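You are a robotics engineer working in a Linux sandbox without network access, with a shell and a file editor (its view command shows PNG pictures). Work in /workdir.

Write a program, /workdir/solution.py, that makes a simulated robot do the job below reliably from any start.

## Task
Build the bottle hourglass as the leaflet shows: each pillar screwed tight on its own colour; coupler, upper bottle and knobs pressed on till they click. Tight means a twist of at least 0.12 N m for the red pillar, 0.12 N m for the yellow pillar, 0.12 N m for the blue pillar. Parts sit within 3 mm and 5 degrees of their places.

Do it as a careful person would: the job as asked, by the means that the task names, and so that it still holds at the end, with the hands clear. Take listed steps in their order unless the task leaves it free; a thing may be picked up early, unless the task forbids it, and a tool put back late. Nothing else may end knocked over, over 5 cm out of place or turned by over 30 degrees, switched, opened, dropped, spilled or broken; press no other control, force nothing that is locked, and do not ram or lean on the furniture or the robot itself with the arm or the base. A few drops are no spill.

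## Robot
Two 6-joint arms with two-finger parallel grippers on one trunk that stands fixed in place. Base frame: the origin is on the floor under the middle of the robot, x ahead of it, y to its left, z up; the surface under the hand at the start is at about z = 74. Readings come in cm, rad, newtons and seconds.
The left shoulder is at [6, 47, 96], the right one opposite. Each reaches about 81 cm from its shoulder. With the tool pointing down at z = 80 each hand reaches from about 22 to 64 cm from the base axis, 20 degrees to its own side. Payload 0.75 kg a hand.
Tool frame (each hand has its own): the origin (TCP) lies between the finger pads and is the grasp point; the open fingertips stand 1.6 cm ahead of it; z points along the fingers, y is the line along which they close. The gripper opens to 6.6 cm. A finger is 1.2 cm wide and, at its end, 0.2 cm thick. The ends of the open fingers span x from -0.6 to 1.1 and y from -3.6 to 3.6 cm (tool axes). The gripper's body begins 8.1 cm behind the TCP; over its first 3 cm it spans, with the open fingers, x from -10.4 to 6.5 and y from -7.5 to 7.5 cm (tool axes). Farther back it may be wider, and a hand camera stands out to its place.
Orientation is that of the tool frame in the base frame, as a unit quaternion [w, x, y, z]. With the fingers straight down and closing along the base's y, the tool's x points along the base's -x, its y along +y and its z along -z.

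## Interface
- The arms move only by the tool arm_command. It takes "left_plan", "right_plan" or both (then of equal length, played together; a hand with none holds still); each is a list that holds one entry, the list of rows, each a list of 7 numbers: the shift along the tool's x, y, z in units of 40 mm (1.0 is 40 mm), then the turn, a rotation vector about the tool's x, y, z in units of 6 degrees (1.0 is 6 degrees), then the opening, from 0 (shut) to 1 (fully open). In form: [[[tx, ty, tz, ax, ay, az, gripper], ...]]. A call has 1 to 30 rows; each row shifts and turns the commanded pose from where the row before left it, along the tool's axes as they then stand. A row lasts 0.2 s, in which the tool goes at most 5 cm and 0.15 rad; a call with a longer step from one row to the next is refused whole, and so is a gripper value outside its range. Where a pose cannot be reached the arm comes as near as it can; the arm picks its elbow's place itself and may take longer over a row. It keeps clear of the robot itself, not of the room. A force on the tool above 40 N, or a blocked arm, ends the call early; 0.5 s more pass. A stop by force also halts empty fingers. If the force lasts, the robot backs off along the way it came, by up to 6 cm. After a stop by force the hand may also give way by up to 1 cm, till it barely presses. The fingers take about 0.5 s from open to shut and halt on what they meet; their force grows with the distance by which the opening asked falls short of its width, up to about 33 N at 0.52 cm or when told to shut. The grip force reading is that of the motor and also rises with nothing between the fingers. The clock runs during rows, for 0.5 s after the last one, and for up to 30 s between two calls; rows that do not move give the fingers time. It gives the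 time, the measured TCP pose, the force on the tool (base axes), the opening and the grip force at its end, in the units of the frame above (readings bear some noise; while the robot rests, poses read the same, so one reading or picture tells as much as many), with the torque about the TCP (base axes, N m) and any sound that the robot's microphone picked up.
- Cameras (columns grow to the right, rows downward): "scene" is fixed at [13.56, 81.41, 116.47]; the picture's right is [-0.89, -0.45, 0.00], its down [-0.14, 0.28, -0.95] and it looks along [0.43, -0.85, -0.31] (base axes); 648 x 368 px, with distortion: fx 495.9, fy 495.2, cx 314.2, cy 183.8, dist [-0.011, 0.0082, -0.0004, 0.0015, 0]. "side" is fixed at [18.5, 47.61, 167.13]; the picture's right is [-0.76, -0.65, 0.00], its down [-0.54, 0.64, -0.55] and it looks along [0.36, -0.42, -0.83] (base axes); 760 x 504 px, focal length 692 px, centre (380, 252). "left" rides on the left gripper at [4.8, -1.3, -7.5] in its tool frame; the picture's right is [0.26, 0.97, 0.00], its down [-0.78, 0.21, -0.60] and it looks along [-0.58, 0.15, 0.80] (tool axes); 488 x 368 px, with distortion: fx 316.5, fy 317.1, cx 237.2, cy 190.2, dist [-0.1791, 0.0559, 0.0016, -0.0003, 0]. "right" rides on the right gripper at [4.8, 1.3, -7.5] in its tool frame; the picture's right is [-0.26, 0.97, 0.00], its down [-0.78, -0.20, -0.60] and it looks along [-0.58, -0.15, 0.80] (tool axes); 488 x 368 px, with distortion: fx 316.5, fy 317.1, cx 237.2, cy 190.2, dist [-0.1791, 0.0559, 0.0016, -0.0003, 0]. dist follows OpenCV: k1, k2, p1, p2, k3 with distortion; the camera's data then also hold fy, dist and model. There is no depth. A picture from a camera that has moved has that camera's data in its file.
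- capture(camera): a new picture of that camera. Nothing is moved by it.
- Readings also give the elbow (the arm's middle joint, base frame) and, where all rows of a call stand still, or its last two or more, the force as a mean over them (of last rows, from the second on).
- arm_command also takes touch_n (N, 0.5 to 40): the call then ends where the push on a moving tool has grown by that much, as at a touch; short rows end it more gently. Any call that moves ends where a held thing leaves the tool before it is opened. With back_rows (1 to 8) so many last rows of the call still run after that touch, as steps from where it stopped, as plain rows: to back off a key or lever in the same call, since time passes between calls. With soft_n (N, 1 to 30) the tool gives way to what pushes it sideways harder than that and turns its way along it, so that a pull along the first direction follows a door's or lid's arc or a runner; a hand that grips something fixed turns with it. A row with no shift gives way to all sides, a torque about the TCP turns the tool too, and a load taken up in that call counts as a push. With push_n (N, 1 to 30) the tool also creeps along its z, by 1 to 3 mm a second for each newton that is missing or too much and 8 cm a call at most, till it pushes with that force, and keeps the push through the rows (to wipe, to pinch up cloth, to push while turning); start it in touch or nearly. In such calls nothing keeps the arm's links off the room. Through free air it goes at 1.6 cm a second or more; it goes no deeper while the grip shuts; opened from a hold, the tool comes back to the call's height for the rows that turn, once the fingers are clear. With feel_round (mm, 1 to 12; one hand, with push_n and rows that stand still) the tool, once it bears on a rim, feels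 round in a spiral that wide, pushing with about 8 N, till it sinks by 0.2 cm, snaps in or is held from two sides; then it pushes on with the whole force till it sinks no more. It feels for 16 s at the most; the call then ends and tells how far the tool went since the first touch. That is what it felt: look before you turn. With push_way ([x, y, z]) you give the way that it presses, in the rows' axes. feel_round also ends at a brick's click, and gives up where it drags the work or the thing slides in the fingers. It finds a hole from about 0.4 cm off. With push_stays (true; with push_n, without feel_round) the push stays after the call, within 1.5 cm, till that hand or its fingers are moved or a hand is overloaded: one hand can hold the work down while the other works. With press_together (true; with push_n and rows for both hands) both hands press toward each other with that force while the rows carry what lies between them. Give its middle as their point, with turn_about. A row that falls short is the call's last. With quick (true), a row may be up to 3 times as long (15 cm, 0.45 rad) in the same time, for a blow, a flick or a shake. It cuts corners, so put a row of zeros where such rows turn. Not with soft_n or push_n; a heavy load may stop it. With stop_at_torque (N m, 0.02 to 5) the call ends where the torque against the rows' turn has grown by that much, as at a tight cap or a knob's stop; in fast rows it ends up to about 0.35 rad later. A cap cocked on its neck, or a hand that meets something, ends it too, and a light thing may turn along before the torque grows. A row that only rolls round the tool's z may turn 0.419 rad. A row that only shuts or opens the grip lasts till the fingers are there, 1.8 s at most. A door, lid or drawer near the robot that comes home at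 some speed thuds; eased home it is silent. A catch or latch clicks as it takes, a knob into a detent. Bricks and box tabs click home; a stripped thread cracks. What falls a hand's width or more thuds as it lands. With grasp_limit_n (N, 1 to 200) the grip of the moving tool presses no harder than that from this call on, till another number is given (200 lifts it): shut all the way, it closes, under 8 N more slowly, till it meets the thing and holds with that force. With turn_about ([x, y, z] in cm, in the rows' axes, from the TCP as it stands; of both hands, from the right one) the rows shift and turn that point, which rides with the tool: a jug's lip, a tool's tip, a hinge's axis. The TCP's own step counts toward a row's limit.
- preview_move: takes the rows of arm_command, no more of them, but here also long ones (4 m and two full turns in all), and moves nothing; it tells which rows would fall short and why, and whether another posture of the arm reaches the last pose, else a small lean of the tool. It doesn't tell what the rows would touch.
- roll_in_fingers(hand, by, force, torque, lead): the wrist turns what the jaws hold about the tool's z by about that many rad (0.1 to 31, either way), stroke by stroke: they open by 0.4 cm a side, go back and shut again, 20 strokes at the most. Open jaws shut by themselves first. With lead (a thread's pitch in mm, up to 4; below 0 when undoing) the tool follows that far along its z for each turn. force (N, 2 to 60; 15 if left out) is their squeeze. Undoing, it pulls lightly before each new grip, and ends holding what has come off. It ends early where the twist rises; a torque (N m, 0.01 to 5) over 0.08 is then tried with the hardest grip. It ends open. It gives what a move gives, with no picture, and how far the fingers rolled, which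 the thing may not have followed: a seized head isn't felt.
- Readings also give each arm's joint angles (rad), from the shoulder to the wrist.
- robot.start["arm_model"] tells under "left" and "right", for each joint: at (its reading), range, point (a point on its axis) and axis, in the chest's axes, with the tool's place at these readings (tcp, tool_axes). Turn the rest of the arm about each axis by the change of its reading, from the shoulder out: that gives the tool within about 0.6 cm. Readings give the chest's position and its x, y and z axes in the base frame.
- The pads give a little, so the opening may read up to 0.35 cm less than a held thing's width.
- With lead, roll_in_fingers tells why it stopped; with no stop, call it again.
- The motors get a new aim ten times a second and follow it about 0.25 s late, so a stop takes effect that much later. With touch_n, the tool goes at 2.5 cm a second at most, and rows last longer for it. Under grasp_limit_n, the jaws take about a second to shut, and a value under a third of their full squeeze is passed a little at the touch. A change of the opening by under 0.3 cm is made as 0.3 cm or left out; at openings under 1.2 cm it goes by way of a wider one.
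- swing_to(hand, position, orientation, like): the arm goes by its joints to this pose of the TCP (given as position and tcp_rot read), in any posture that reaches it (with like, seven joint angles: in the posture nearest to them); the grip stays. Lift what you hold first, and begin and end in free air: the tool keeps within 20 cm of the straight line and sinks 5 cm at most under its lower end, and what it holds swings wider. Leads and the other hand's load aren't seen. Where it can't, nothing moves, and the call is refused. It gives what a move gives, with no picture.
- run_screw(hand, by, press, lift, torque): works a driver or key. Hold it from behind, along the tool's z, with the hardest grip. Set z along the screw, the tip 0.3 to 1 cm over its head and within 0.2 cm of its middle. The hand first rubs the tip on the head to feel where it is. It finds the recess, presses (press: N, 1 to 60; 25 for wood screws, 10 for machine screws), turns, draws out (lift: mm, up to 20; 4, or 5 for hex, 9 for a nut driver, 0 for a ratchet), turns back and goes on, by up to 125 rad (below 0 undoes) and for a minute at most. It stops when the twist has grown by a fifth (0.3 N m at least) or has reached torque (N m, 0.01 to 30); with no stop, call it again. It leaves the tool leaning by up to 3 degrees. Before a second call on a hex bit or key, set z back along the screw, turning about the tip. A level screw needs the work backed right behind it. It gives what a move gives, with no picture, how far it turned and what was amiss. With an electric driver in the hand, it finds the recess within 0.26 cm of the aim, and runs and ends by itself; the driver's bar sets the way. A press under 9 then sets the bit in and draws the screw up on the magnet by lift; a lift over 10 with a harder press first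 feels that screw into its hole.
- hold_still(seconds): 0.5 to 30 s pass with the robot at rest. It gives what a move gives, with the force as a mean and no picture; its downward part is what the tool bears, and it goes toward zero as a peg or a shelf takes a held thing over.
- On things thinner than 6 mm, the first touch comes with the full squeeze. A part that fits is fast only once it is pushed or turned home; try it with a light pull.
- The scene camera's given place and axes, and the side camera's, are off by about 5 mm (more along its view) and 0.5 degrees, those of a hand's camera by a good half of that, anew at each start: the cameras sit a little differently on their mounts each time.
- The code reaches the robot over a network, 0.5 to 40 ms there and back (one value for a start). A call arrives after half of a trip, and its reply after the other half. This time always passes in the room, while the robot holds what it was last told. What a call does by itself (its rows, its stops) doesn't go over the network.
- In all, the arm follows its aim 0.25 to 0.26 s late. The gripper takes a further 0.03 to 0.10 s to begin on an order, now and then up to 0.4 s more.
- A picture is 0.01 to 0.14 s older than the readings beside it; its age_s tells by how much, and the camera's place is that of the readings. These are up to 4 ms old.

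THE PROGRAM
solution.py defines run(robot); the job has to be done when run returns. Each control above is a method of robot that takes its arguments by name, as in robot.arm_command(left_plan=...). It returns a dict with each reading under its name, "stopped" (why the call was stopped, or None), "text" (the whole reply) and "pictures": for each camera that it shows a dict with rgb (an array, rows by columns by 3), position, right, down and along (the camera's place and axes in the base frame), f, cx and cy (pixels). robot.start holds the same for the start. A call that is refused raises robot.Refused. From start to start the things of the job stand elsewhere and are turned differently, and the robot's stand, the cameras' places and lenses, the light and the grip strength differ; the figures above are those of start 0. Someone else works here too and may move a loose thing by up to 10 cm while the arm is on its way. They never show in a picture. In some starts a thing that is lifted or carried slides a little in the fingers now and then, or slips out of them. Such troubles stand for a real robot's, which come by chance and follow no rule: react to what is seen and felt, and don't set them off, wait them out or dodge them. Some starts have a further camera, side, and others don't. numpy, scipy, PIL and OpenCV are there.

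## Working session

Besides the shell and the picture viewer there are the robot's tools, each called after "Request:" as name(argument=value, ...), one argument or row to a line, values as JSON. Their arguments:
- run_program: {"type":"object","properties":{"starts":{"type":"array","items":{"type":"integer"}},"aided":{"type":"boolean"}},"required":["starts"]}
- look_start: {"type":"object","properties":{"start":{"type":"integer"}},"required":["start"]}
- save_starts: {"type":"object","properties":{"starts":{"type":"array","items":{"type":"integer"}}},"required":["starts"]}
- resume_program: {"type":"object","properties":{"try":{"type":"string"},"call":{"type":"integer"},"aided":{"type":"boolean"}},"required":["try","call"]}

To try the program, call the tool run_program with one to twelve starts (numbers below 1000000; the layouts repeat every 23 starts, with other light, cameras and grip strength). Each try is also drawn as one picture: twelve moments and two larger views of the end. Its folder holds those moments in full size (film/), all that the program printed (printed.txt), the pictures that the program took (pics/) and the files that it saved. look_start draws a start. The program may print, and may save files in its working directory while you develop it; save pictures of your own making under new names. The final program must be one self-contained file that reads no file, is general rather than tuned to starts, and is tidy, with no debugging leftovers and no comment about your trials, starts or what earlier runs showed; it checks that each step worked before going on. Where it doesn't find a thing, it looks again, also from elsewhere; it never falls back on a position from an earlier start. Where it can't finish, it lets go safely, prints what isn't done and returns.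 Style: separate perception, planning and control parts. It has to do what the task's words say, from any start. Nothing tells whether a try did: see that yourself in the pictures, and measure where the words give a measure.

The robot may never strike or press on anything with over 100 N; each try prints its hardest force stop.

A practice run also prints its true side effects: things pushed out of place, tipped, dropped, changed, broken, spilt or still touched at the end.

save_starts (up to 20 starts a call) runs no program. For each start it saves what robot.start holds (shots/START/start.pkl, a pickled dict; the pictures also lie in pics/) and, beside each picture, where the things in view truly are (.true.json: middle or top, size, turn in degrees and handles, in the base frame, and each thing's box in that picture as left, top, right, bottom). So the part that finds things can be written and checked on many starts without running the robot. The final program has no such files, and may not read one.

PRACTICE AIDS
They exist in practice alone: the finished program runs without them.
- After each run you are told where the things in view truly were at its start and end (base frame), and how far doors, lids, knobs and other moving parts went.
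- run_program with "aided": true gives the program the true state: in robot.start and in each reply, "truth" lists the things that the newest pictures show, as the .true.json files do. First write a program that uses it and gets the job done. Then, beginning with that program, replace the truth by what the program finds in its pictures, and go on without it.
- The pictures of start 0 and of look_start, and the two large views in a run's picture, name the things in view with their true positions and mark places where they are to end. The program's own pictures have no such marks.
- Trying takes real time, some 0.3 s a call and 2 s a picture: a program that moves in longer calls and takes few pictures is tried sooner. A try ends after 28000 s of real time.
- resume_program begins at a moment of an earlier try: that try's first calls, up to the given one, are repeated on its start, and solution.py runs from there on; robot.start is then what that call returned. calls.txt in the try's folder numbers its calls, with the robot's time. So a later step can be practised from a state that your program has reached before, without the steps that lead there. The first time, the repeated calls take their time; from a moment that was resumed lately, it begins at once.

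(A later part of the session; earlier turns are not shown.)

Request:
run_program(
  starts=[1840,1842,1845,1846,1849,1851,1852,1853,1854,1858,1859,1860],
)

```text
start 1840: the program ran to its end; ended at 1692 s after 1062 calls; force stops 0; side effects: none; picture: runs/066_start1840/film.png
truly, at the start (base frame, cm): hourglass foot middle [48.5, -2.0, 75.1], turned -175.0 degrees; brass collar middle [55.7, 34.2, 75.0], turned -33.0 degrees; brass collar middle [52.1, 29.6, 75.0], turned 156.0 degrees; brass collar middle [59.3, 28.3, 75.0], turned 40.0 degrees; three-armed yoke middle [51.6, 18.5, 76.0], turned 90.0 degrees; cork cup middle [56.2, -39.0, 75.7], turned 158.0 degrees; cork cup middle [44.2, -34.7, 75.7], turned -88.0 degrees; sand-filled mini bottle middle [58.0, -21.0, 79.1], turned -74.0 degrees; red pillar middle [65.0, 24.0, 86.0], turned -90.0 degrees; ball knob middle [60.5, 20.6, 75.7], turned -84.0 degrees; yellow pillar middle [65.0, 16.0, 86.0], turned -90.0 degrees; ball knob middle [39.0, 24.1, 75.1], turned 58.0 degrees; blue pillar middle [65.0, 32.0, 86.0], turned -90.0 degrees; ball knob middle [64.8, 38.4, 75.1], turned -118.0 degrees; neck coupler middle [64.7, -35.6, 76.1], turned -172.0 degrees; empty mini bottle middle [60.6, -29.7, 79.1], turned -83.0 degrees
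truly, at the end (base frame, cm): hourglass foot middle [31.5, 4.4, 75.1], turned -160.0 degrees; brass collar middle [26.0, 5.4, 96.7], turned 31.0 degrees; brass collar middle [33.4, -0.9, 96.7], turned 108.0 degrees; brass collar middle [35.1, 8.6, 96.7], turned 1.0 degrees; three-armed yoke middle [32.0, 3.0, 95.8], turned -160.0 degrees; cork cup middle [31.5, 4.4, 76.4], turned -157.0 degrees; cork cup middle [31.6, 4.4, 94.9], turned 165.0 degrees; sand-filled mini bottle middle [31.6, 4.4, 81.1], turned -53.0 degrees; red pillar middle [33.4, -0.9, 86.8], turned -149.0 degrees; ball knob middle [26.0, 5.4, 98.3], turned -179.0 degrees; yellow pillar middle [35.1, 8.6, 86.8], turned -107.0 degrees; ball knob middle [33.4, -0.9, 98.3], turned -170.0 degrees; blue pillar middle [26.0, 5.4, 86.8], turned -159.0 degrees; ball knob middle [35.1, 8.6, 98.3], turned -51.0 degrees; neck coupler middle [31.6, 4.4, 85.7], turned -164.0 degrees; empty mini bottle middle [31.6, 4.4, 90.3], turned -2.0 degrees
The hourglass is built.

start 1842: the program ran to its end; ended at 1802 s after 1151 calls; force stops 0; side effects: none; picture: runs/066_start1842/film.png
truly, at the start (base frame, cm): hourglass foot middle [47.1, -6.5, 75.1], turned -82.0 degrees; brass collar middle [41.6, 19.2, 75.0], turned -43.0 degrees; brass collar middle [53.4, 33.5, 74.4], turned -164.0 degrees; brass collar middle [47.0, 23.6, 75.0], turned 109.0 degrees; three-armed yoke middle [51.3, 11.9, 76.0], turned 92.0 degrees; cork cup middle [45.2, -31.2, 75.7], turned 29.0 degrees; cork cup middle [40.6, -39.1, 75.7], turned -95.0 degrees; sand-filled mini bottle middle [56.5, -33.7, 79.1], turned -22.0 degrees; red pillar middle [64.5, 17.8, 86.0], turned -88.0 degrees; ball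 knob middle [56.6, 21.7, 75.7], turned 175.0 degrees; yellow pillar middle [64.8, 9.8, 86.0], turned -88.0 degrees; ball knob middle [61.0, 9.2, 75.7], turned 68.0 degrees; blue pillar middle [64.3, 25.8, 86.0], turned -88.0 degrees; ball knob middle [54.8, 26.7, 75.7], turned 47.0 degrees; neck coupler middle [53.4, -27.4, 76.1], turned -70.0 degrees; empty mini bottle middle [49.8, -41.4, 79.1], turned -41.0 degrees
truly, at the end (base frame, cm): hourglass foot middle [29.4, 3.9, 75.1], turned -73.0 degrees; brass collar middle [34.7, 5.6, 96.7], turned 95.0 degrees; brass collar middle [25.3, 7.7, 96.7], turned 153.0 degrees; brass collar middle [28.1, -1.5, 96.7], turned 74.0 degrees; three-armed yoke middle [28.4, 4.9, 95.8], turned 47.0 degrees; cork cup middle [29.4, 3.9, 76.4], turned 148.0 degrees; cork cup middle [29.4, 3.9, 94.9], turned 85.0 degrees; sand-filled mini bottle middle [29.5, 3.9, 81.1], turned 129.0 degrees; red pillar middle [34.8, 5.6, 86.8], turned -117.0 degrees; ball knob middle [34.8, 5.6, 98.3], turned 133.0 degrees; yellow pillar middle [25.3, 7.8, 86.8], turned -148.0 degrees; ball knob middle [28.2, -1.5, 98.3], turned 64.0 degrees; blue pillar middle [28.2, -1.5, 86.8], turned -145.0 degrees; ball knob middle [25.3, 7.8, 98.3], turned 43.0 degrees; neck coupler middle [29.4, 3.9, 85.7], turned 66.0 degrees; empty mini bottle middle [29.4, 3.9, 90.3], turned 118.0 degrees
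The hourglass is built.

start 1845: the program ran to its end; ended at 1953 s after 1188 calls; force stops 0; side effects: none; picture: runs/066_start1845/film.png
truly, at the start (base frame, cm): hourglass foot middle [45.7, -2.1, 75.1], turned 94.0 degrees; brass collar middle [58.0, 28.1, 75.0], turned -54.0 degrees; brass collar middle [60.1, 15.6, 75.0], turned 41.0 degrees; brass collar middle [44.0, 38.0, 74.4], turned -11.0 degrees; three-armed yoke middle [51.6, 18.5, 76.0], turned 90.0 degrees; cork cup middle [41.2, -31.1, 75.7], turned -101.0 degrees; cork cup middle [45.3, -38.6, 75.7], turned -80.0 degrees; sand-filled mini bottle middle [61.1, -25.9, 79.1], turned -133.0 degrees; red pillar middle [65.0, 24.0, 86.0], turned -90.0 degrees; ball knob middle [34.0, 28.1, 75.1], turned 90.0 degrees; yellow pillar middle [65.0, 16.0, 86.0], turned -90.0 degrees; ball knob middle [43.2, 17.5, 75.7], turned -19.0 degrees; blue pillar middle [65.0, 32.0, 86.0], turned -90.0 degrees; ball knob middle [61.3, 34.9, 75.7], turned -171.0 degrees; neck coupler middle [53.1, -28.6, 76.1], turned 125.0 degrees; empty mini bottle middle [53.1, -36.8, 79.1], turned -120.0 degrees
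truly, at the end (base frame, cm): hourglass foot middle [32.5, 4.4, 75.1], turned 98.0 degrees; brass collar middle [36.0, 0.1, 96.7], turned -98.0 degrees; brass collar middle [34.6, 9.6, 96.7], turned 22.0 degrees; brass collar middle [27.0, 3.6, 96.7], turned -176.0 degrees; three-armed yoke middle [31.2, 4.3, 95.8], turned 98.0 degrees; cork cup middle [32.6, 4.4, 76.4], turned -27.0 degrees; cork cup middle [32.6, 4.4, 94.9], turned 161.0 degrees; sand-filled mini bottle middle [32.6, 4.5, 81.1], turned -57.0 degrees; red pillar middle [27.0, 3.6, 86.8], turned -137.0 degrees; ball knob middle [34.6, 9.7, 98.3], turned 170.0 degrees; yellow pillar middle [36.0, 0.1, 86.8], turned -144.0 degrees; ball knob middle [36.0, 0.0, 98.3], turned 113.0 degrees; blue pillar middle [34.6, 9.7, 86.8], turned -126.0 degrees; ball knob middle [27.0, 3.6, 98.3], turned -144.0 degrees; neck coupler middle [32.6, 4.5, 85.7], turned 169.0 degrees; empty mini bottle middle [32.6, 4.5, 90.3], turned -22.0 degrees
Setback: the knob on the blue pillar does not sit
The hourglass is built.

start 1846: the program ran to its end; ended at 1837 s after 1220 calls; force stops 0; side effects: none; picture: runs/066_start1846/film.png
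truly, at the start (base frame, cm): hourglass foot middle [56.6, 0.8, 75.1], turned 178.0 degrees; brass collar middle [39.2, 22.2, 74.4], turned -79.0 degrees; brass collar middle [42.8, 26.0, 75.0], turned 93.0 degrees; brass collar middle [55.4, 28.9, 75.0], turned 73.0 degrees; three-armed yoke middle [51.6, 18.5, 76.0], turned 90.0 degrees; cork cup middle [61.5, -21.3, 75.7], turned 178.0 degrees; cork cup middle [41.5, -30.1, 75.7], turned -111.0 degrees; sand-filled mini bottle middle [52.7, -21.9, 79.1], turned 32.0 degrees; red pillar middle [65.0, 24.0, 86.0], turned -90.0 degrees; ball knob middle [42.7, 17.7, 75.7], turned -86.0 degrees; yellow pillar middle [65.0, 16.0, 86.0], turned -90.0 degrees; ball knob middle [60.0, 17.0, 75.7], turned -48.0 degrees; blue pillar middle [65.0, 32.0, 86.0], turned -90.0 degrees; ball knob middle [59.7, 34.3, 75.7], turned -167.0 degrees; neck coupler middle [49.3, -34.0, 76.1], turned -23.0 degrees; empty mini bottle middle [58.0, -36.5, 79.1], turned -111.0 degrees
truly, at the end (base frame, cm): hourglass foot middle [31.8, 4.3, 75.1], turned 169.0 degrees; brass collar middle [30.7, -1.2, 96.7], turned 52.0 degrees; brass collar middle [27.6, 8.0, 96.7], turned -135.0 degrees; brass collar middle [37.1, 6.1, 96.7], turned 42.0 degrees; three-armed yoke middle [31.5, 3.0, 95.8], turned 169.0 degrees; cork cup middle [31.8, 4.3, 76.4], turned -68.0 degrees; cork cup middle [31.8, 4.3, 94.9], turned -75.0 degrees; sand-filled mini bottle middle [31.8, 4.4, 81.1], turned 20.0 degrees; red pillar middle [30.7, -1.2, 86.8], turned -146.0 degrees; ball knob middle [30.7, -1.2, 98.3], turned 67.0 degrees; yellow pillar middle [37.1, 6.1, 86.8], turned -118.0 degrees; ball knob middle [27.6, 8.0, 98.3], turned -56.0 degrees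; blue pillar middle [27.6, 8.0, 86.8], turned -155.0 degrees; ball knob middle [37.1, 6.1, 98.3], turned 43.0 degrees; neck coupler middle [31.8, 4.4, 85.7], turned 31.0 degrees; empty mini bottle middle [31.8, 4.3, 90.3], turned -54.0 degrees
The hourglass is built.

start 1849: the program ran to its end; ended at 1696 s after 1094 calls; force stops 0; side effects: none; picture: runs/066_start1849/film.png
truly, at the start (base frame, cm): hourglass foot middle [42.4, -0.9, 75.1], turned -165.0 degrees; brass collar middle [61.0, 32.4, 75.0], turned -16.0 degrees; brass collar middle [39.6, 23.0, 74.4], turned -77.0 degrees; brass collar middle [61.6, 24.9, 75.0], turned 23.0 degrees; three-armed yoke middle [52.4, 20.7, 76.0], turned 89.0 degrees; cork cup middle [47.4, -27.5, 75.7], turned -81.0 degrees; cork cup middle [46.9, -36.9, 75.7], turned -80.0 degrees; sand-filled mini bottle middle [61.9, -20.0, 79.1], turned -80.0 degrees; red pillar middle [65.8, 26.0, 86.0], turned -91.0 degrees; ball knob middle [44.6, 16.6, 75.7], turned -179.0 degrees; yellow pillar middle [65.7, 18.0, 86.0], turned -91.0 degrees; ball knob middle [43.3, 36.3, 75.7], turned -108.0 degrees; blue pillar middle [65.9, 34.0, 86.0], turned -91.0 degrees; ball knob middle [56.1, 33.2, 75.7], turned 34.0 degrees; neck coupler middle [53.7, -36.9, 76.1], turned 104.0 degrees; empty mini bottle middle [60.1, -28.1, 79.1], turned 57.0 degrees
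truly, at the end (base frame, cm): hourglass foot middle [32.8, 5.9, 75.1], turned -162.0 degrees; brass collar middle [27.4, 7.0, 96.7], turned -64.0 degrees; brass collar middle [34.6, 0.6, 96.7], turned 62.0 degrees; brass collar middle [36.6, 10.1, 96.7], turned -11.0 degrees; three-armed yoke middle [33.8, 6.9, 95.8], turned -41.0 degrees; cork cup middle [32.8, 5.9, 76.4], turned -32.0 degrees; cork cup middle [32.8, 5.9, 94.9], turned 172.0 degrees; sand-filled mini bottle middle [32.8, 5.9, 81.1], turned -47.0 degrees; red pillar middle [34.6, 0.6, 86.8], turned -141.0 degrees; ball knob middle [27.4, 7.0, 98.3], turned 130.0 degrees; yellow pillar middle [36.6, 10.1, 86.8], turned -126.0 degrees; ball knob middle [34.6, 0.6, 98.3], turned 8.0 degrees; blue pillar middle [27.4, 7.0, 86.8], turned -140.0 degrees; ball knob middle [36.6, 10.1, 98.3], turned 31.0 degrees; neck coupler middle [32.8, 5.9, 85.7], turned 76.0 degrees; empty mini bottle middle [32.8, 5.9, 90.3], turned 135.0 degrees
The hourglass is built.

start 1851: the program ran to its end; ended at 1840 s after 1202 calls; force stops 0; side effects: none; picture: runs/066_start1851/film.png
truly, at the start (base frame, cm): hourglass foot middle [46.8, -1.9, 75.1], turned -64.0 degrees; brass collar middle [39.2, 20.2, 74.4], turned -108.0 degrees; brass collar middle [67.9, 27.6, 75.0], turned 15.0 degrees; brass collar middle [47.2, 34.7, 75.0], turned -15.0 degrees; three-armed yoke middle [51.6, 18.5, 76.0], turned 90.0 degrees; cork cup middle [45.7, -17.4, 75.7], turned 67.0 degrees; cork cup middle [40.8, -35.1, 75.7], turned -98.0 degrees; sand-filled mini bottle middle [58.2, -22.2, 79.1], turned 28.0 degrees; red pillar middle [65.0, 24.0, 86.0], turned -90.0 degrees; ball knob middle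 [54.1, 29.1, 75.7], turned -122.0 degrees; yellow pillar middle [65.0, 16.0, 86.0], turned -90.0 degrees; ball knob middle [62.6, 19.5, 75.7], turned -8.0 degrees; blue pillar middle [65.0, 32.0, 86.0], turned -90.0 degrees; ball knob middle [39.8, 38.4, 75.1], turned 64.0 degrees; neck coupler middle [53.4, -31.4, 76.1], turned 131.0 degrees; empty mini bottle middle [60.7, -30.6, 79.1], turned 53.0 degrees
truly, at the end (base frame, cm): hourglass foot middle [31.8, 4.5, 75.1], turned -48.0 degrees; brass collar middle [35.9, 8.2, 96.7], turned 13.0 degrees; brass collar middle [32.9, -1.0, 96.7], turned -12.0 degrees; brass collar middle [26.5, 6.2, 96.7], turned 155.0 degrees; three-armed yoke middle [32.1, 3.1, 95.8], turned -168.0 degrees; cork cup middle [31.8, 4.5, 76.4], turned 147.0 degrees; cork cup middle [31.8, 4.4, 94.9], turned 146.0 degrees; sand-filled mini bottle middle [31.8, 4.4, 81.1], turned 48.0 degrees; red pillar middle [36.0, 8.2, 86.8], turned -123.0 degrees; ball knob middle [36.0, 8.2, 98.3], turned -156.0 degrees; yellow pillar middle [26.5, 6.2, 86.8], turned -135.0 degrees; ball knob middle [32.9, -1.0, 98.3], turned -69.0 degrees; blue pillar middle [32.9, -1.0, 86.8], turned -48.0 degrees; ball knob middle [26.5, 6.2, 98.3], turned -155.0 degrees; neck coupler middle [31.8, 4.4, 85.7], turned 166.0 degrees; empty mini bottle middle [31.8, 4.4, 90.3], turned 132.0 degrees
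Setback: the blue pillar does not go onto its seat
Setback: the blue pillar does not go onto its seat
Setback: the blue pillar does not go onto its seat
The hourglass is built.

start 1852: the program ran to its end; ended at 1868 s after 1212 calls; force stops 0; side effects: none; picture: runs/066_start1852/film.png
truly, at the start (base frame, cm): hourglass foot middle [47.5, -0.1, 75.1], turned -93.0 degrees; brass collar middle [46.8, 38.4, 74.4], turned 79.0 degrees; brass collar middle [65.2, 9.9, 74.4], turned 43.0 degrees; brass collar middle [39.3, 24.6, 74.4], turned -112.0 degrees; three-armed yoke middle [51.6, 18.5, 76.0], turned 90.0 degrees; cork cup middle [39.4, -17.6, 75.7], turned 60.0 degrees; cork cup middle [43.4, -32.3, 75.7], turned -93.0 degrees; sand-filled mini bottle middle [54.4, -33.8, 79.1], turned 118.0 degrees; red pillar middle [65.0, 24.0, 86.0], turned -90.0 degrees; ball knob middle [39.1, 29.9, 75.1], turned -22.0 degrees; yellow pillar middle [65.0, 16.0, 86.0], turned -90.0 degrees; ball knob middle [61.0, 25.8, 75.7], turned -88.0 degrees; blue pillar middle [65.0, 32.0, 86.0], turned -90.0 degrees; ball knob middle [67.4, 27.7, 75.7], turned -98.0 degrees; neck coupler middle [40.0, -25.6, 76.1], turned 90.0 degrees; empty mini bottle middle [50.3, -16.9, 79.1], turned 176.0 degrees
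truly, at the end (base frame, cm): hourglass foot middle [33.8, 3.2, 75.1], turned -92.0 degrees; brass collar middle [39.4, 3.0, 96.7], turned 121.0 degrees; brass collar middle [30.8, -1.5, 96.7], turned -10.0 degrees; brass collar middle [31.3, 8.2, 96.7], turned 11.0 degrees; three-armed yoke middle [33.1, 2.0, 95.8], turned 148.0 degrees; cork cup middle [33.8, 3.2, 76.4], turned 164.0 degrees; cork cup middle [33.9, 3.2, 94.9], turned -50.0 degrees; sand-filled mini bottle middle [33.8, 3.2, 81.1], turned -141.0 degrees; red pillar middle [39.4, 3.0, 86.8], turned -132.0 degrees; ball knob middle [39.4, 3.0, 98.3], turned 82.0 degrees; yellow pillar middle [31.2, 8.2, 86.8], turned -115.0 degrees; ball knob middle [31.2, 8.2, 98.3], turned -134.0 degrees; blue pillar middle [30.8, -1.5, 86.8], turned -96.0 degrees; ball knob middle [30.8, -1.5, 98.3], turned -106.0 degrees; neck coupler middle [33.8, 3.2, 85.7], turned 107.0 degrees; empty mini bottle middle [33.9, 3.2, 90.3], turned -149.0 degrees
Setback: the yoke does not sit
Setback: the yoke does not sit
The hourglass is built.

start 1853: the program ran to its end; ended at 1666 s after 1061 calls; force stops 0; side effects: none; picture: runs/066_start1853/film.png
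truly, at the start (base frame, cm): hourglass foot middle [49.4, -5.4, 75.1], turned -82.0 degrees; brass collar middle [58.2, 28.3, 75.0], turned 98.0 degrees; brass collar middle [50.9, 33.4, 74.4], turned 106.0 degrees; brass collar middle [52.4, 25.8, 75.0], turned -80.0 degrees; three-armed yoke middle [51.6, 13.5, 76.0], turned 90.0 degrees; cork cup middle [46.4, -21.7, 75.7], turned -119.0 degrees; cork cup middle [44.2, -40.3, 75.7], turned -81.0 degrees; sand-filled mini bottle middle [60.3, -22.7, 79.1], turned -43.0 degrees; red pillar middle [65.0, 19.0, 86.0], turned -90.0 degrees; ball knob middle [39.1, 29.1, 75.1], turned 56.0 degrees; yellow pillar middle [65.0, 11.0, 86.0], turned -90.0 degrees; ball knob middle [61.6, 15.2, 75.7], turned 59.0 degrees; blue pillar middle [65.0, 27.0, 86.0], turned -90.0 degrees; ball knob middle [42.4, 15.1, 75.7], turned -12.0 degrees; neck coupler middle [51.6, -35.7, 76.1], turned 105.0 degrees; empty mini bottle middle [60.8, -32.0, 79.1], turned 174.0 degrees
truly, at the end (base frame, cm): hourglass foot middle [31.0, 2.3, 75.1], turned -72.0 degrees; brass collar middle [26.8, 6.0, 96.7], turned 48.0 degrees; brass collar middle [36.3, 4.0, 96.7], turned -161.0 degrees; brass collar middle [29.8, -3.2, 96.7], turned -123.0 degrees; three-armed yoke middle [30.0, 3.2, 95.8], turned 48.0 degrees; cork cup middle [31.0, 2.3, 76.4], turned -49.0 degrees; cork cup middle [31.0, 2.3, 94.9], turned -169.0 degrees; sand-filled mini bottle middle [30.9, 2.3, 81.1], turned -48.0 degrees; red pillar middle [36.3, 4.0, 86.8], turned -126.0 degrees; ball knob middle [36.3, 4.0, 98.3], turned 165.0 degrees; yellow pillar middle [26.8, 6.0, 86.8], turned -126.0 degrees; ball knob middle [29.8, -3.2, 98.3], turned 16.0 degrees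; blue pillar middle [29.8, -3.2, 86.8], turned -70.0 degrees; ball knob middle [26.8, 6.0, 98.3], turned 104.0 degrees; neck coupler middle [31.0, 2.3, 85.7], turned 109.0 degrees; empty mini bottle middle [31.0, 2.3, 90.3], turned -138.0 degrees
Setback: the collar on the red pillar slipped out of the fingers
The hourglass is built.

start 1854: the program ran to its end; ended at 1894 s after 1227 calls; force stops 0; side effects: none; picture: runs/066_start1854/film.png
truly, at the start (base frame, cm): hourglass foot middle [48.6, -2.7, 75.1], turned -78.0 degrees; brass collar middle [49.8, 37.2, 74.4], turned -31.0 degrees; brass collar middle [50.0, 30.5, 75.0], turned -157.0 degrees; brass collar middle [58.7, 32.0, 75.0], turned -144.0 degrees; three-armed yoke middle [51.5, 17.5, 76.0], turned 92.0 degrees; cork cup middle [50.2, -37.8, 75.7], turned -14.0 degrees; cork cup middle [41.9, -34.9, 75.7], turned -96.0 degrees; sand-filled mini bottle middle [56.7, -21.3, 79.1], turned -28.0 degrees; red pillar middle [64.7, 23.5, 86.0], turned -88.0 degrees; ball knob middle [59.8, 21.9, 75.7], turned 73.0 degrees; yellow pillar middle [65.0, 15.5, 86.0], turned -88.0 degrees; ball knob middle [42.5, 39.2, 75.0], turned 11.0 degrees; blue pillar middle [64.4, 31.5, 86.0], turned -88.0 degrees; ball knob middle [58.1, 27.8, 75.7], turned 123.0 degrees; neck coupler middle [63.4, -28.3, 76.1], turned -3.0 degrees; empty mini bottle middle [49.2, -19.9, 79.1], turned 133.0 degrees
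truly, at the end (base frame, cm): hourglass foot middle [31.9, 3.7, 75.1], turned -63.0 degrees; brass collar middle [27.2, 6.8, 96.7], turned -15.0 degrees; brass collar middle [31.5, -1.8, 96.7], turned 45.0 degrees; brass collar middle [36.9, 6.3, 96.7], turned 171.0 degrees; three-armed yoke middle [31.8, 2.3, 95.8], turned 177.0 degrees; cork cup middle [31.9, 3.7, 76.4], turned 70.0 degrees; cork cup middle [31.9, 3.7, 94.9], turned 141.0 degrees; sand-filled mini bottle middle [32.0, 3.7, 81.1], turned -64.0 degrees; red pillar middle [36.9, 6.3, 86.8], turned -125.0 degrees; ball knob middle [36.9, 6.3, 98.3], turned 52.0 degrees; yellow pillar middle [27.2, 6.8, 86.8], turned -115.0 degrees; ball knob middle [31.6, -1.8, 98.3], turned 109.0 degrees; blue pillar middle [31.6, -1.8, 86.8], turned -69.0 degrees; ball knob middle [27.2, 6.8, 98.3], turned 89.0 degrees; neck coupler middle [32.0, 3.7, 85.7], turned 11.0 degrees; empty mini bottle middle [32.0, 3.7, 90.3], turned 17.0 degrees
Setback: the empty bottle slipped out of the fingers
Setback: the collar on the blue pillar cannot be taken as it lies
Setback: the collar on the blue pillar cannot be taken as it lies
Setback: the collar on the blue pillar cannot be taken as it lies
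Setback: the collar on the blue pillar cannot be taken as it lies
The hourglass is built.

start 1858: the program ran to its end; ended at 1700 s after 1064 calls; force stops 0; side effects: none; picture: runs/066_start1858/film.png
truly, at the start (base frame, cm): hourglass foot middle [52.6, -2.6, 75.1], turned 8.0 degrees; brass collar middle [44.1, 17.9, 75.0], turned -68.0 degrees; brass collar middle [39.8, 29.5, 74.4], turned 113.0 degrees; brass collar middle [40.0, 38.2, 74.4], turned -73.0 degrees; three-armed yoke middle [52.1, 17.3, 76.0], turned 90.0 degrees; cork cup middle [51.2, -35.8, 75.7], turned -16.0 degrees; cork cup middle [41.3, -38.0, 75.7], turned -81.0 degrees; sand-filled mini bottle middle [55.3, -24.2, 79.1], turned -77.0 degrees; red pillar middle [65.5, 22.7, 86.0], turned -90.0 degrees; ball knob middle [57.2, 33.4, 75.7], turned -108.0 degrees; yellow pillar middle [65.4, 14.7, 86.0], turned -90.0 degrees; ball knob middle [54.8, 27.2, 75.7], turned -88.0 degrees; blue pillar middle [65.5, 30.7, 86.0], turned -90.0 degrees; ball knob middle [61.8, 28.5, 75.7], turned 14.0 degrees; neck coupler middle [62.1, -29.4, 76.1], turned -64.0 degrees; empty mini bottle middle [47.1, -26.8, 79.1], turned 55.0 degrees
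truly, at the end (base frame, cm): hourglass foot middle [32.0, 3.7, 75.1], turned 22.0 degrees; brass collar middle [37.5, 3.0, 96.7], turned -83.0 degrees; brass collar middle [29.9, 8.9, 96.7], turned -128.0 degrees; brass collar middle [28.5, -0.7, 96.7], turned 61.0 degrees; three-armed yoke middle [31.4, 5.0, 95.8], turned 22.0 degrees; cork cup middle [31.9, 3.7, 76.4], turned 30.0 degrees; cork cup middle [31.9, 3.7, 94.9], turned -33.0 degrees; sand-filled mini bottle middle [31.9, 3.7, 81.1], turned -52.0 degrees; red pillar middle [29.9, 8.9, 86.8], turned -123.0 degrees; ball knob middle [28.5, -0.7, 98.3], turned 85.0 degrees; yellow pillar middle [28.5, -0.7, 86.8], turned -54.0 degrees; ball knob middle [37.5, 2.9, 98.3], turned -124.0 degrees; blue pillar middle [37.5, 2.9, 86.8], turned 153.0 degrees; ball knob middle [29.9, 8.9, 98.3], turned -21.0 degrees; neck coupler middle [31.9, 3.7, 85.7], turned 29.0 degrees; empty mini bottle middle [31.9, 3.7, 90.3], turned -12.0 degrees
Setback: the right arm fell short
The hourglass is built.

start 1859: the program ran to its end; ended at 1816 s after 1144 calls; force stops 0; side effects: none; picture: runs/066_start1859/film.png
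truly, at the start (base frame, cm): hourglass foot middle [46.7, -8.4, 75.1], turned -101.0 degrees; brass collar middle [44.2, 28.6, 75.0], turned 168.0 degrees; brass collar middle [39.1, 16.7, 75.0], turned -162.0 degrees; brass collar middle [63.7, 21.0, 75.0], turned 75.0 degrees; three-armed yoke middle [48.3, 13.0, 76.0], turned 85.0 degrees; cork cup middle [40.1, -26.2, 75.2], turned -85.0 degrees; cork cup middle [46.0, -40.7, 75.7], turned -94.0 degrees; sand-filled mini bottle middle [60.5, -29.5, 79.1], turned 86.0 degrees; red pillar middle [62.2, 17.2, 86.0], turned -95.0 degrees; ball knob middle [49.0, 29.9, 75.7], turned 130.0 degrees; yellow pillar middle [61.4, 9.2, 86.0], turned -95.0 degrees; ball knob middle [51.1, 23.7, 75.7], turned -164.0 degrees; blue pillar middle [62.9, 25.2, 86.0], turned -95.0 degrees; ball knob middle [57.1, 25.3, 75.7], turned 66.0 degrees; neck coupler middle [55.2, -26.1, 76.1], turned -109.0 degrees; empty mini bottle middle [56.1, -40.5, 79.1], turned 87.0 degrees
truly, at the end (base frame, cm): hourglass foot middle [29.6, 0.2, 75.1], turned -90.0 degrees; brass collar middle [26.8, 5.0, 96.7], turned -39.0 degrees; brass collar middle [26.8, -4.7, 96.7], turned -44.0 degrees; brass collar middle [35.2, 0.2, 96.7], turned 83.0 degrees; three-armed yoke middle [29.0, -1.1, 95.8], turned 150.0 degrees; cork cup middle [29.6, 0.1, 76.4], turned 81.0 degrees; cork cup middle [29.6, 0.1, 94.9], turned 153.0 degrees; sand-filled mini bottle middle [29.6, 0.1, 81.1], turned -142.0 degrees; red pillar middle [35.2, 0.2, 86.8], turned -127.0 degrees; ball knob middle [35.2, 0.2, 98.3], turned -25.0 degrees; yellow pillar middle [26.8, 5.0, 86.8], turned 180.0 degrees; ball knob middle [26.8, 5.0, 98.3], turned 155.0 degrees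; blue pillar middle [26.8, -4.7, 86.8], turned -136.0 degrees; ball knob middle [26.8, -4.7, 98.3], turned 29.0 degrees; neck coupler middle [29.6, 0.1, 85.7], turned -4.0 degrees; empty mini bottle middle [29.6, 0.1, 90.3], turned 133.0 degrees
Setback: the right arm fell short
Setback: the lower cup slipped out of the fingers
Setback: the sand bottle slipped out of the fingers
The hourglass is built.

start 1860: the program ran to its end; ended at 1826 s after 1171 calls; force stops 0; side effects: none; picture: runs/066_start1860/film.png
truly, at the start (base frame, cm): hourglass foot middle [46.0, -0.1, 75.1], turned -90.0 degrees; brass collar middle [39.2, 16.9, 75.0], turned -136.0 degrees; brass collar middle [39.6, 24.5, 75.0], turned -139.0 degrees; brass collar middle [41.0, 38.3, 75.0], turned 90.0 degrees; three-armed yoke middle [48.5, 21.4, 76.0], turned 85.0 degrees; cork cup middle [47.8, -23.8, 75.7], turned -33.0 degrees; cork cup middle [45.4, -38.4, 75.7], turned -76.0 degrees; sand-filled mini bottle middle [57.4, -24.5, 79.1], turned 19.0 degrees; red pillar middle [62.2, 25.8, 86.0], turned -95.0 degrees; ball knob middle [44.5, 32.1, 75.7], turned 177.0 degrees; yellow pillar middle [61.6, 17.8, 86.0], turned -95.0 degrees; ball knob middle [54.5, 35.5, 75.7], turned -120.0 degrees; blue pillar middle [62.9, 33.8, 86.0], turned -95.0 degrees; ball knob middle [61.9, 11.8, 75.2], turned 175.0 degrees; neck coupler middle [65.2, -26.4, 76.1], turned -168.0 degrees; empty mini bottle middle [57.2, -34.3, 79.1], turned 21.0 degrees
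truly, at the end (base frame, cm): hourglass foot middle [33.1, 3.7, 75.1], turned -85.0 degrees; brass collar middle [30.7, -1.4, 96.7], turned -49.0 degrees; brass collar middle [29.9, 8.3, 96.7], turned -15.0 degrees; brass collar middle [38.7, 4.2, 96.7], turned -99.0 degrees; three-armed yoke middle [32.5, 2.5, 95.8], turned 155.0 degrees; cork cup middle [33.1, 3.7, 76.4], turned -94.0 degrees; cork cup middle [33.1, 3.7, 95.0], turned 117.0 degrees; sand-filled mini bottle middle [33.1, 3.8, 81.1], turned 121.0 degrees; red pillar middle [38.7, 4.2, 86.8], turned -140.0 degrees; ball knob middle [38.7, 4.2, 98.3], turned -84.0 degrees; yellow pillar middle [29.9, 8.3, 86.8], turned -117.0 degrees; ball knob middle [29.9, 8.3, 98.3], turned -109.0 degrees; blue pillar middle [30.7, -1.3, 86.8], turned -71.0 degrees; ball knob middle [30.7, -1.3, 98.3], turned -173.0 degrees; neck coupler middle [33.1, 3.8, 85.7], turned -31.0 degrees; empty mini bottle middle [33.1, 3.7, 90.3], turned 79.0 degrees
Setback: the empty bottle slipped out of the fingers
Setback: the knob on the red pillar is no longer where it was
The hourglass is built.
```

```bash
cd /workdir && cmp solution.py exp/final_v2.py && echo same && ls runs | tail -14 && ls runs/066_start1860
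```

```text
same
065_start1631
065_start1632
066_start1840
066_start1842
066_start1845
066_start1846
066_start1849
066_start1851
066_start1852
066_start1853
066_start1854
066_start1858
066_start1859
066_start1860
calls.txt
film
film.png
pics
printed.txt
solution.py
```

View /workdir/runs/066_start1860/film.png

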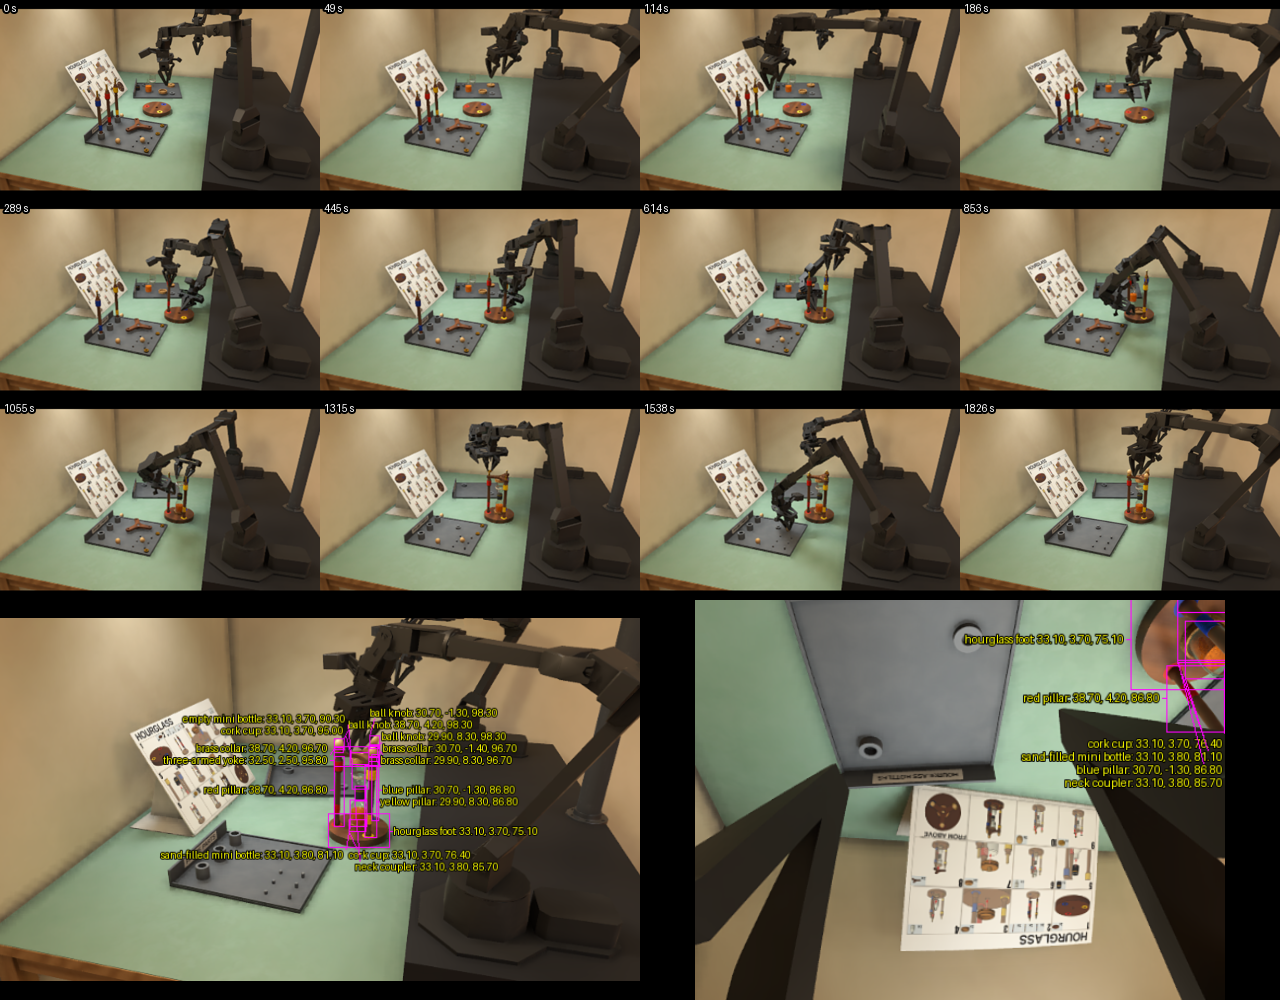

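```bash
cd /workdir && for d in runs/066_*; do echo "== $d $(cmp -s $d/solution.py solution.py && echo '(final program)')"; cut -c1-170 $d/printed.txt | tail -14; done
```

```text
== runs/066_start1840 (final program)
The hourglass is built.
== runs/066_start1842 (final program)
The hourglass is built.
== runs/066_start1845 (final program)
Setback: the knob on the blue pillar does not sit
The hourglass is built.
== runs/066_start1846 (final program)
The hourglass is built.
== runs/066_start1849 (final program)
The hourglass is built.
== runs/066_start1851 (final program)
Setback: the blue pillar does not go onto its seat
Setback: the blue pillar does not go onto its seat
Setback: the blue pillar does not go onto its seat
The hourglass is built.
== runs/066_start1852 (final program)
Setback: the yoke does not sit
Setback: the yoke does not sit
The hourglass is built.
== runs/066_start1853 (final program)
Setback: the collar on the red pillar slipped out of the fingers
The hourglass is built.
== runs/066_start1854 (final program)
Setback: the empty bottle slipped out of the fingers
Setback: the collar on the blue pillar cannot be taken as it lies
Setback: the collar on the blue pillar cannot be taken as it lies
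Setback: the collar on the blue pillar cannot be taken as it lies
Setback: the collar on the blue pillar cannot be taken as it lies
The hourglass is built.
== runs/066_start1858 (final program)
Setback: the right arm fell short
The hourglass is built.
== runs/066_start1859 (final program)
Setback: the right arm fell short
Setback: the lower cup slipped out of the fingers
Setback: the sand bottle slipped out of the fingers
The hourglass is built.
== runs/066_start1860 (final program)
Setback: the empty bottle slipped out of the fingers
Setback: the knob on the red pillar is no longer where it was
The hourglass is built.
```

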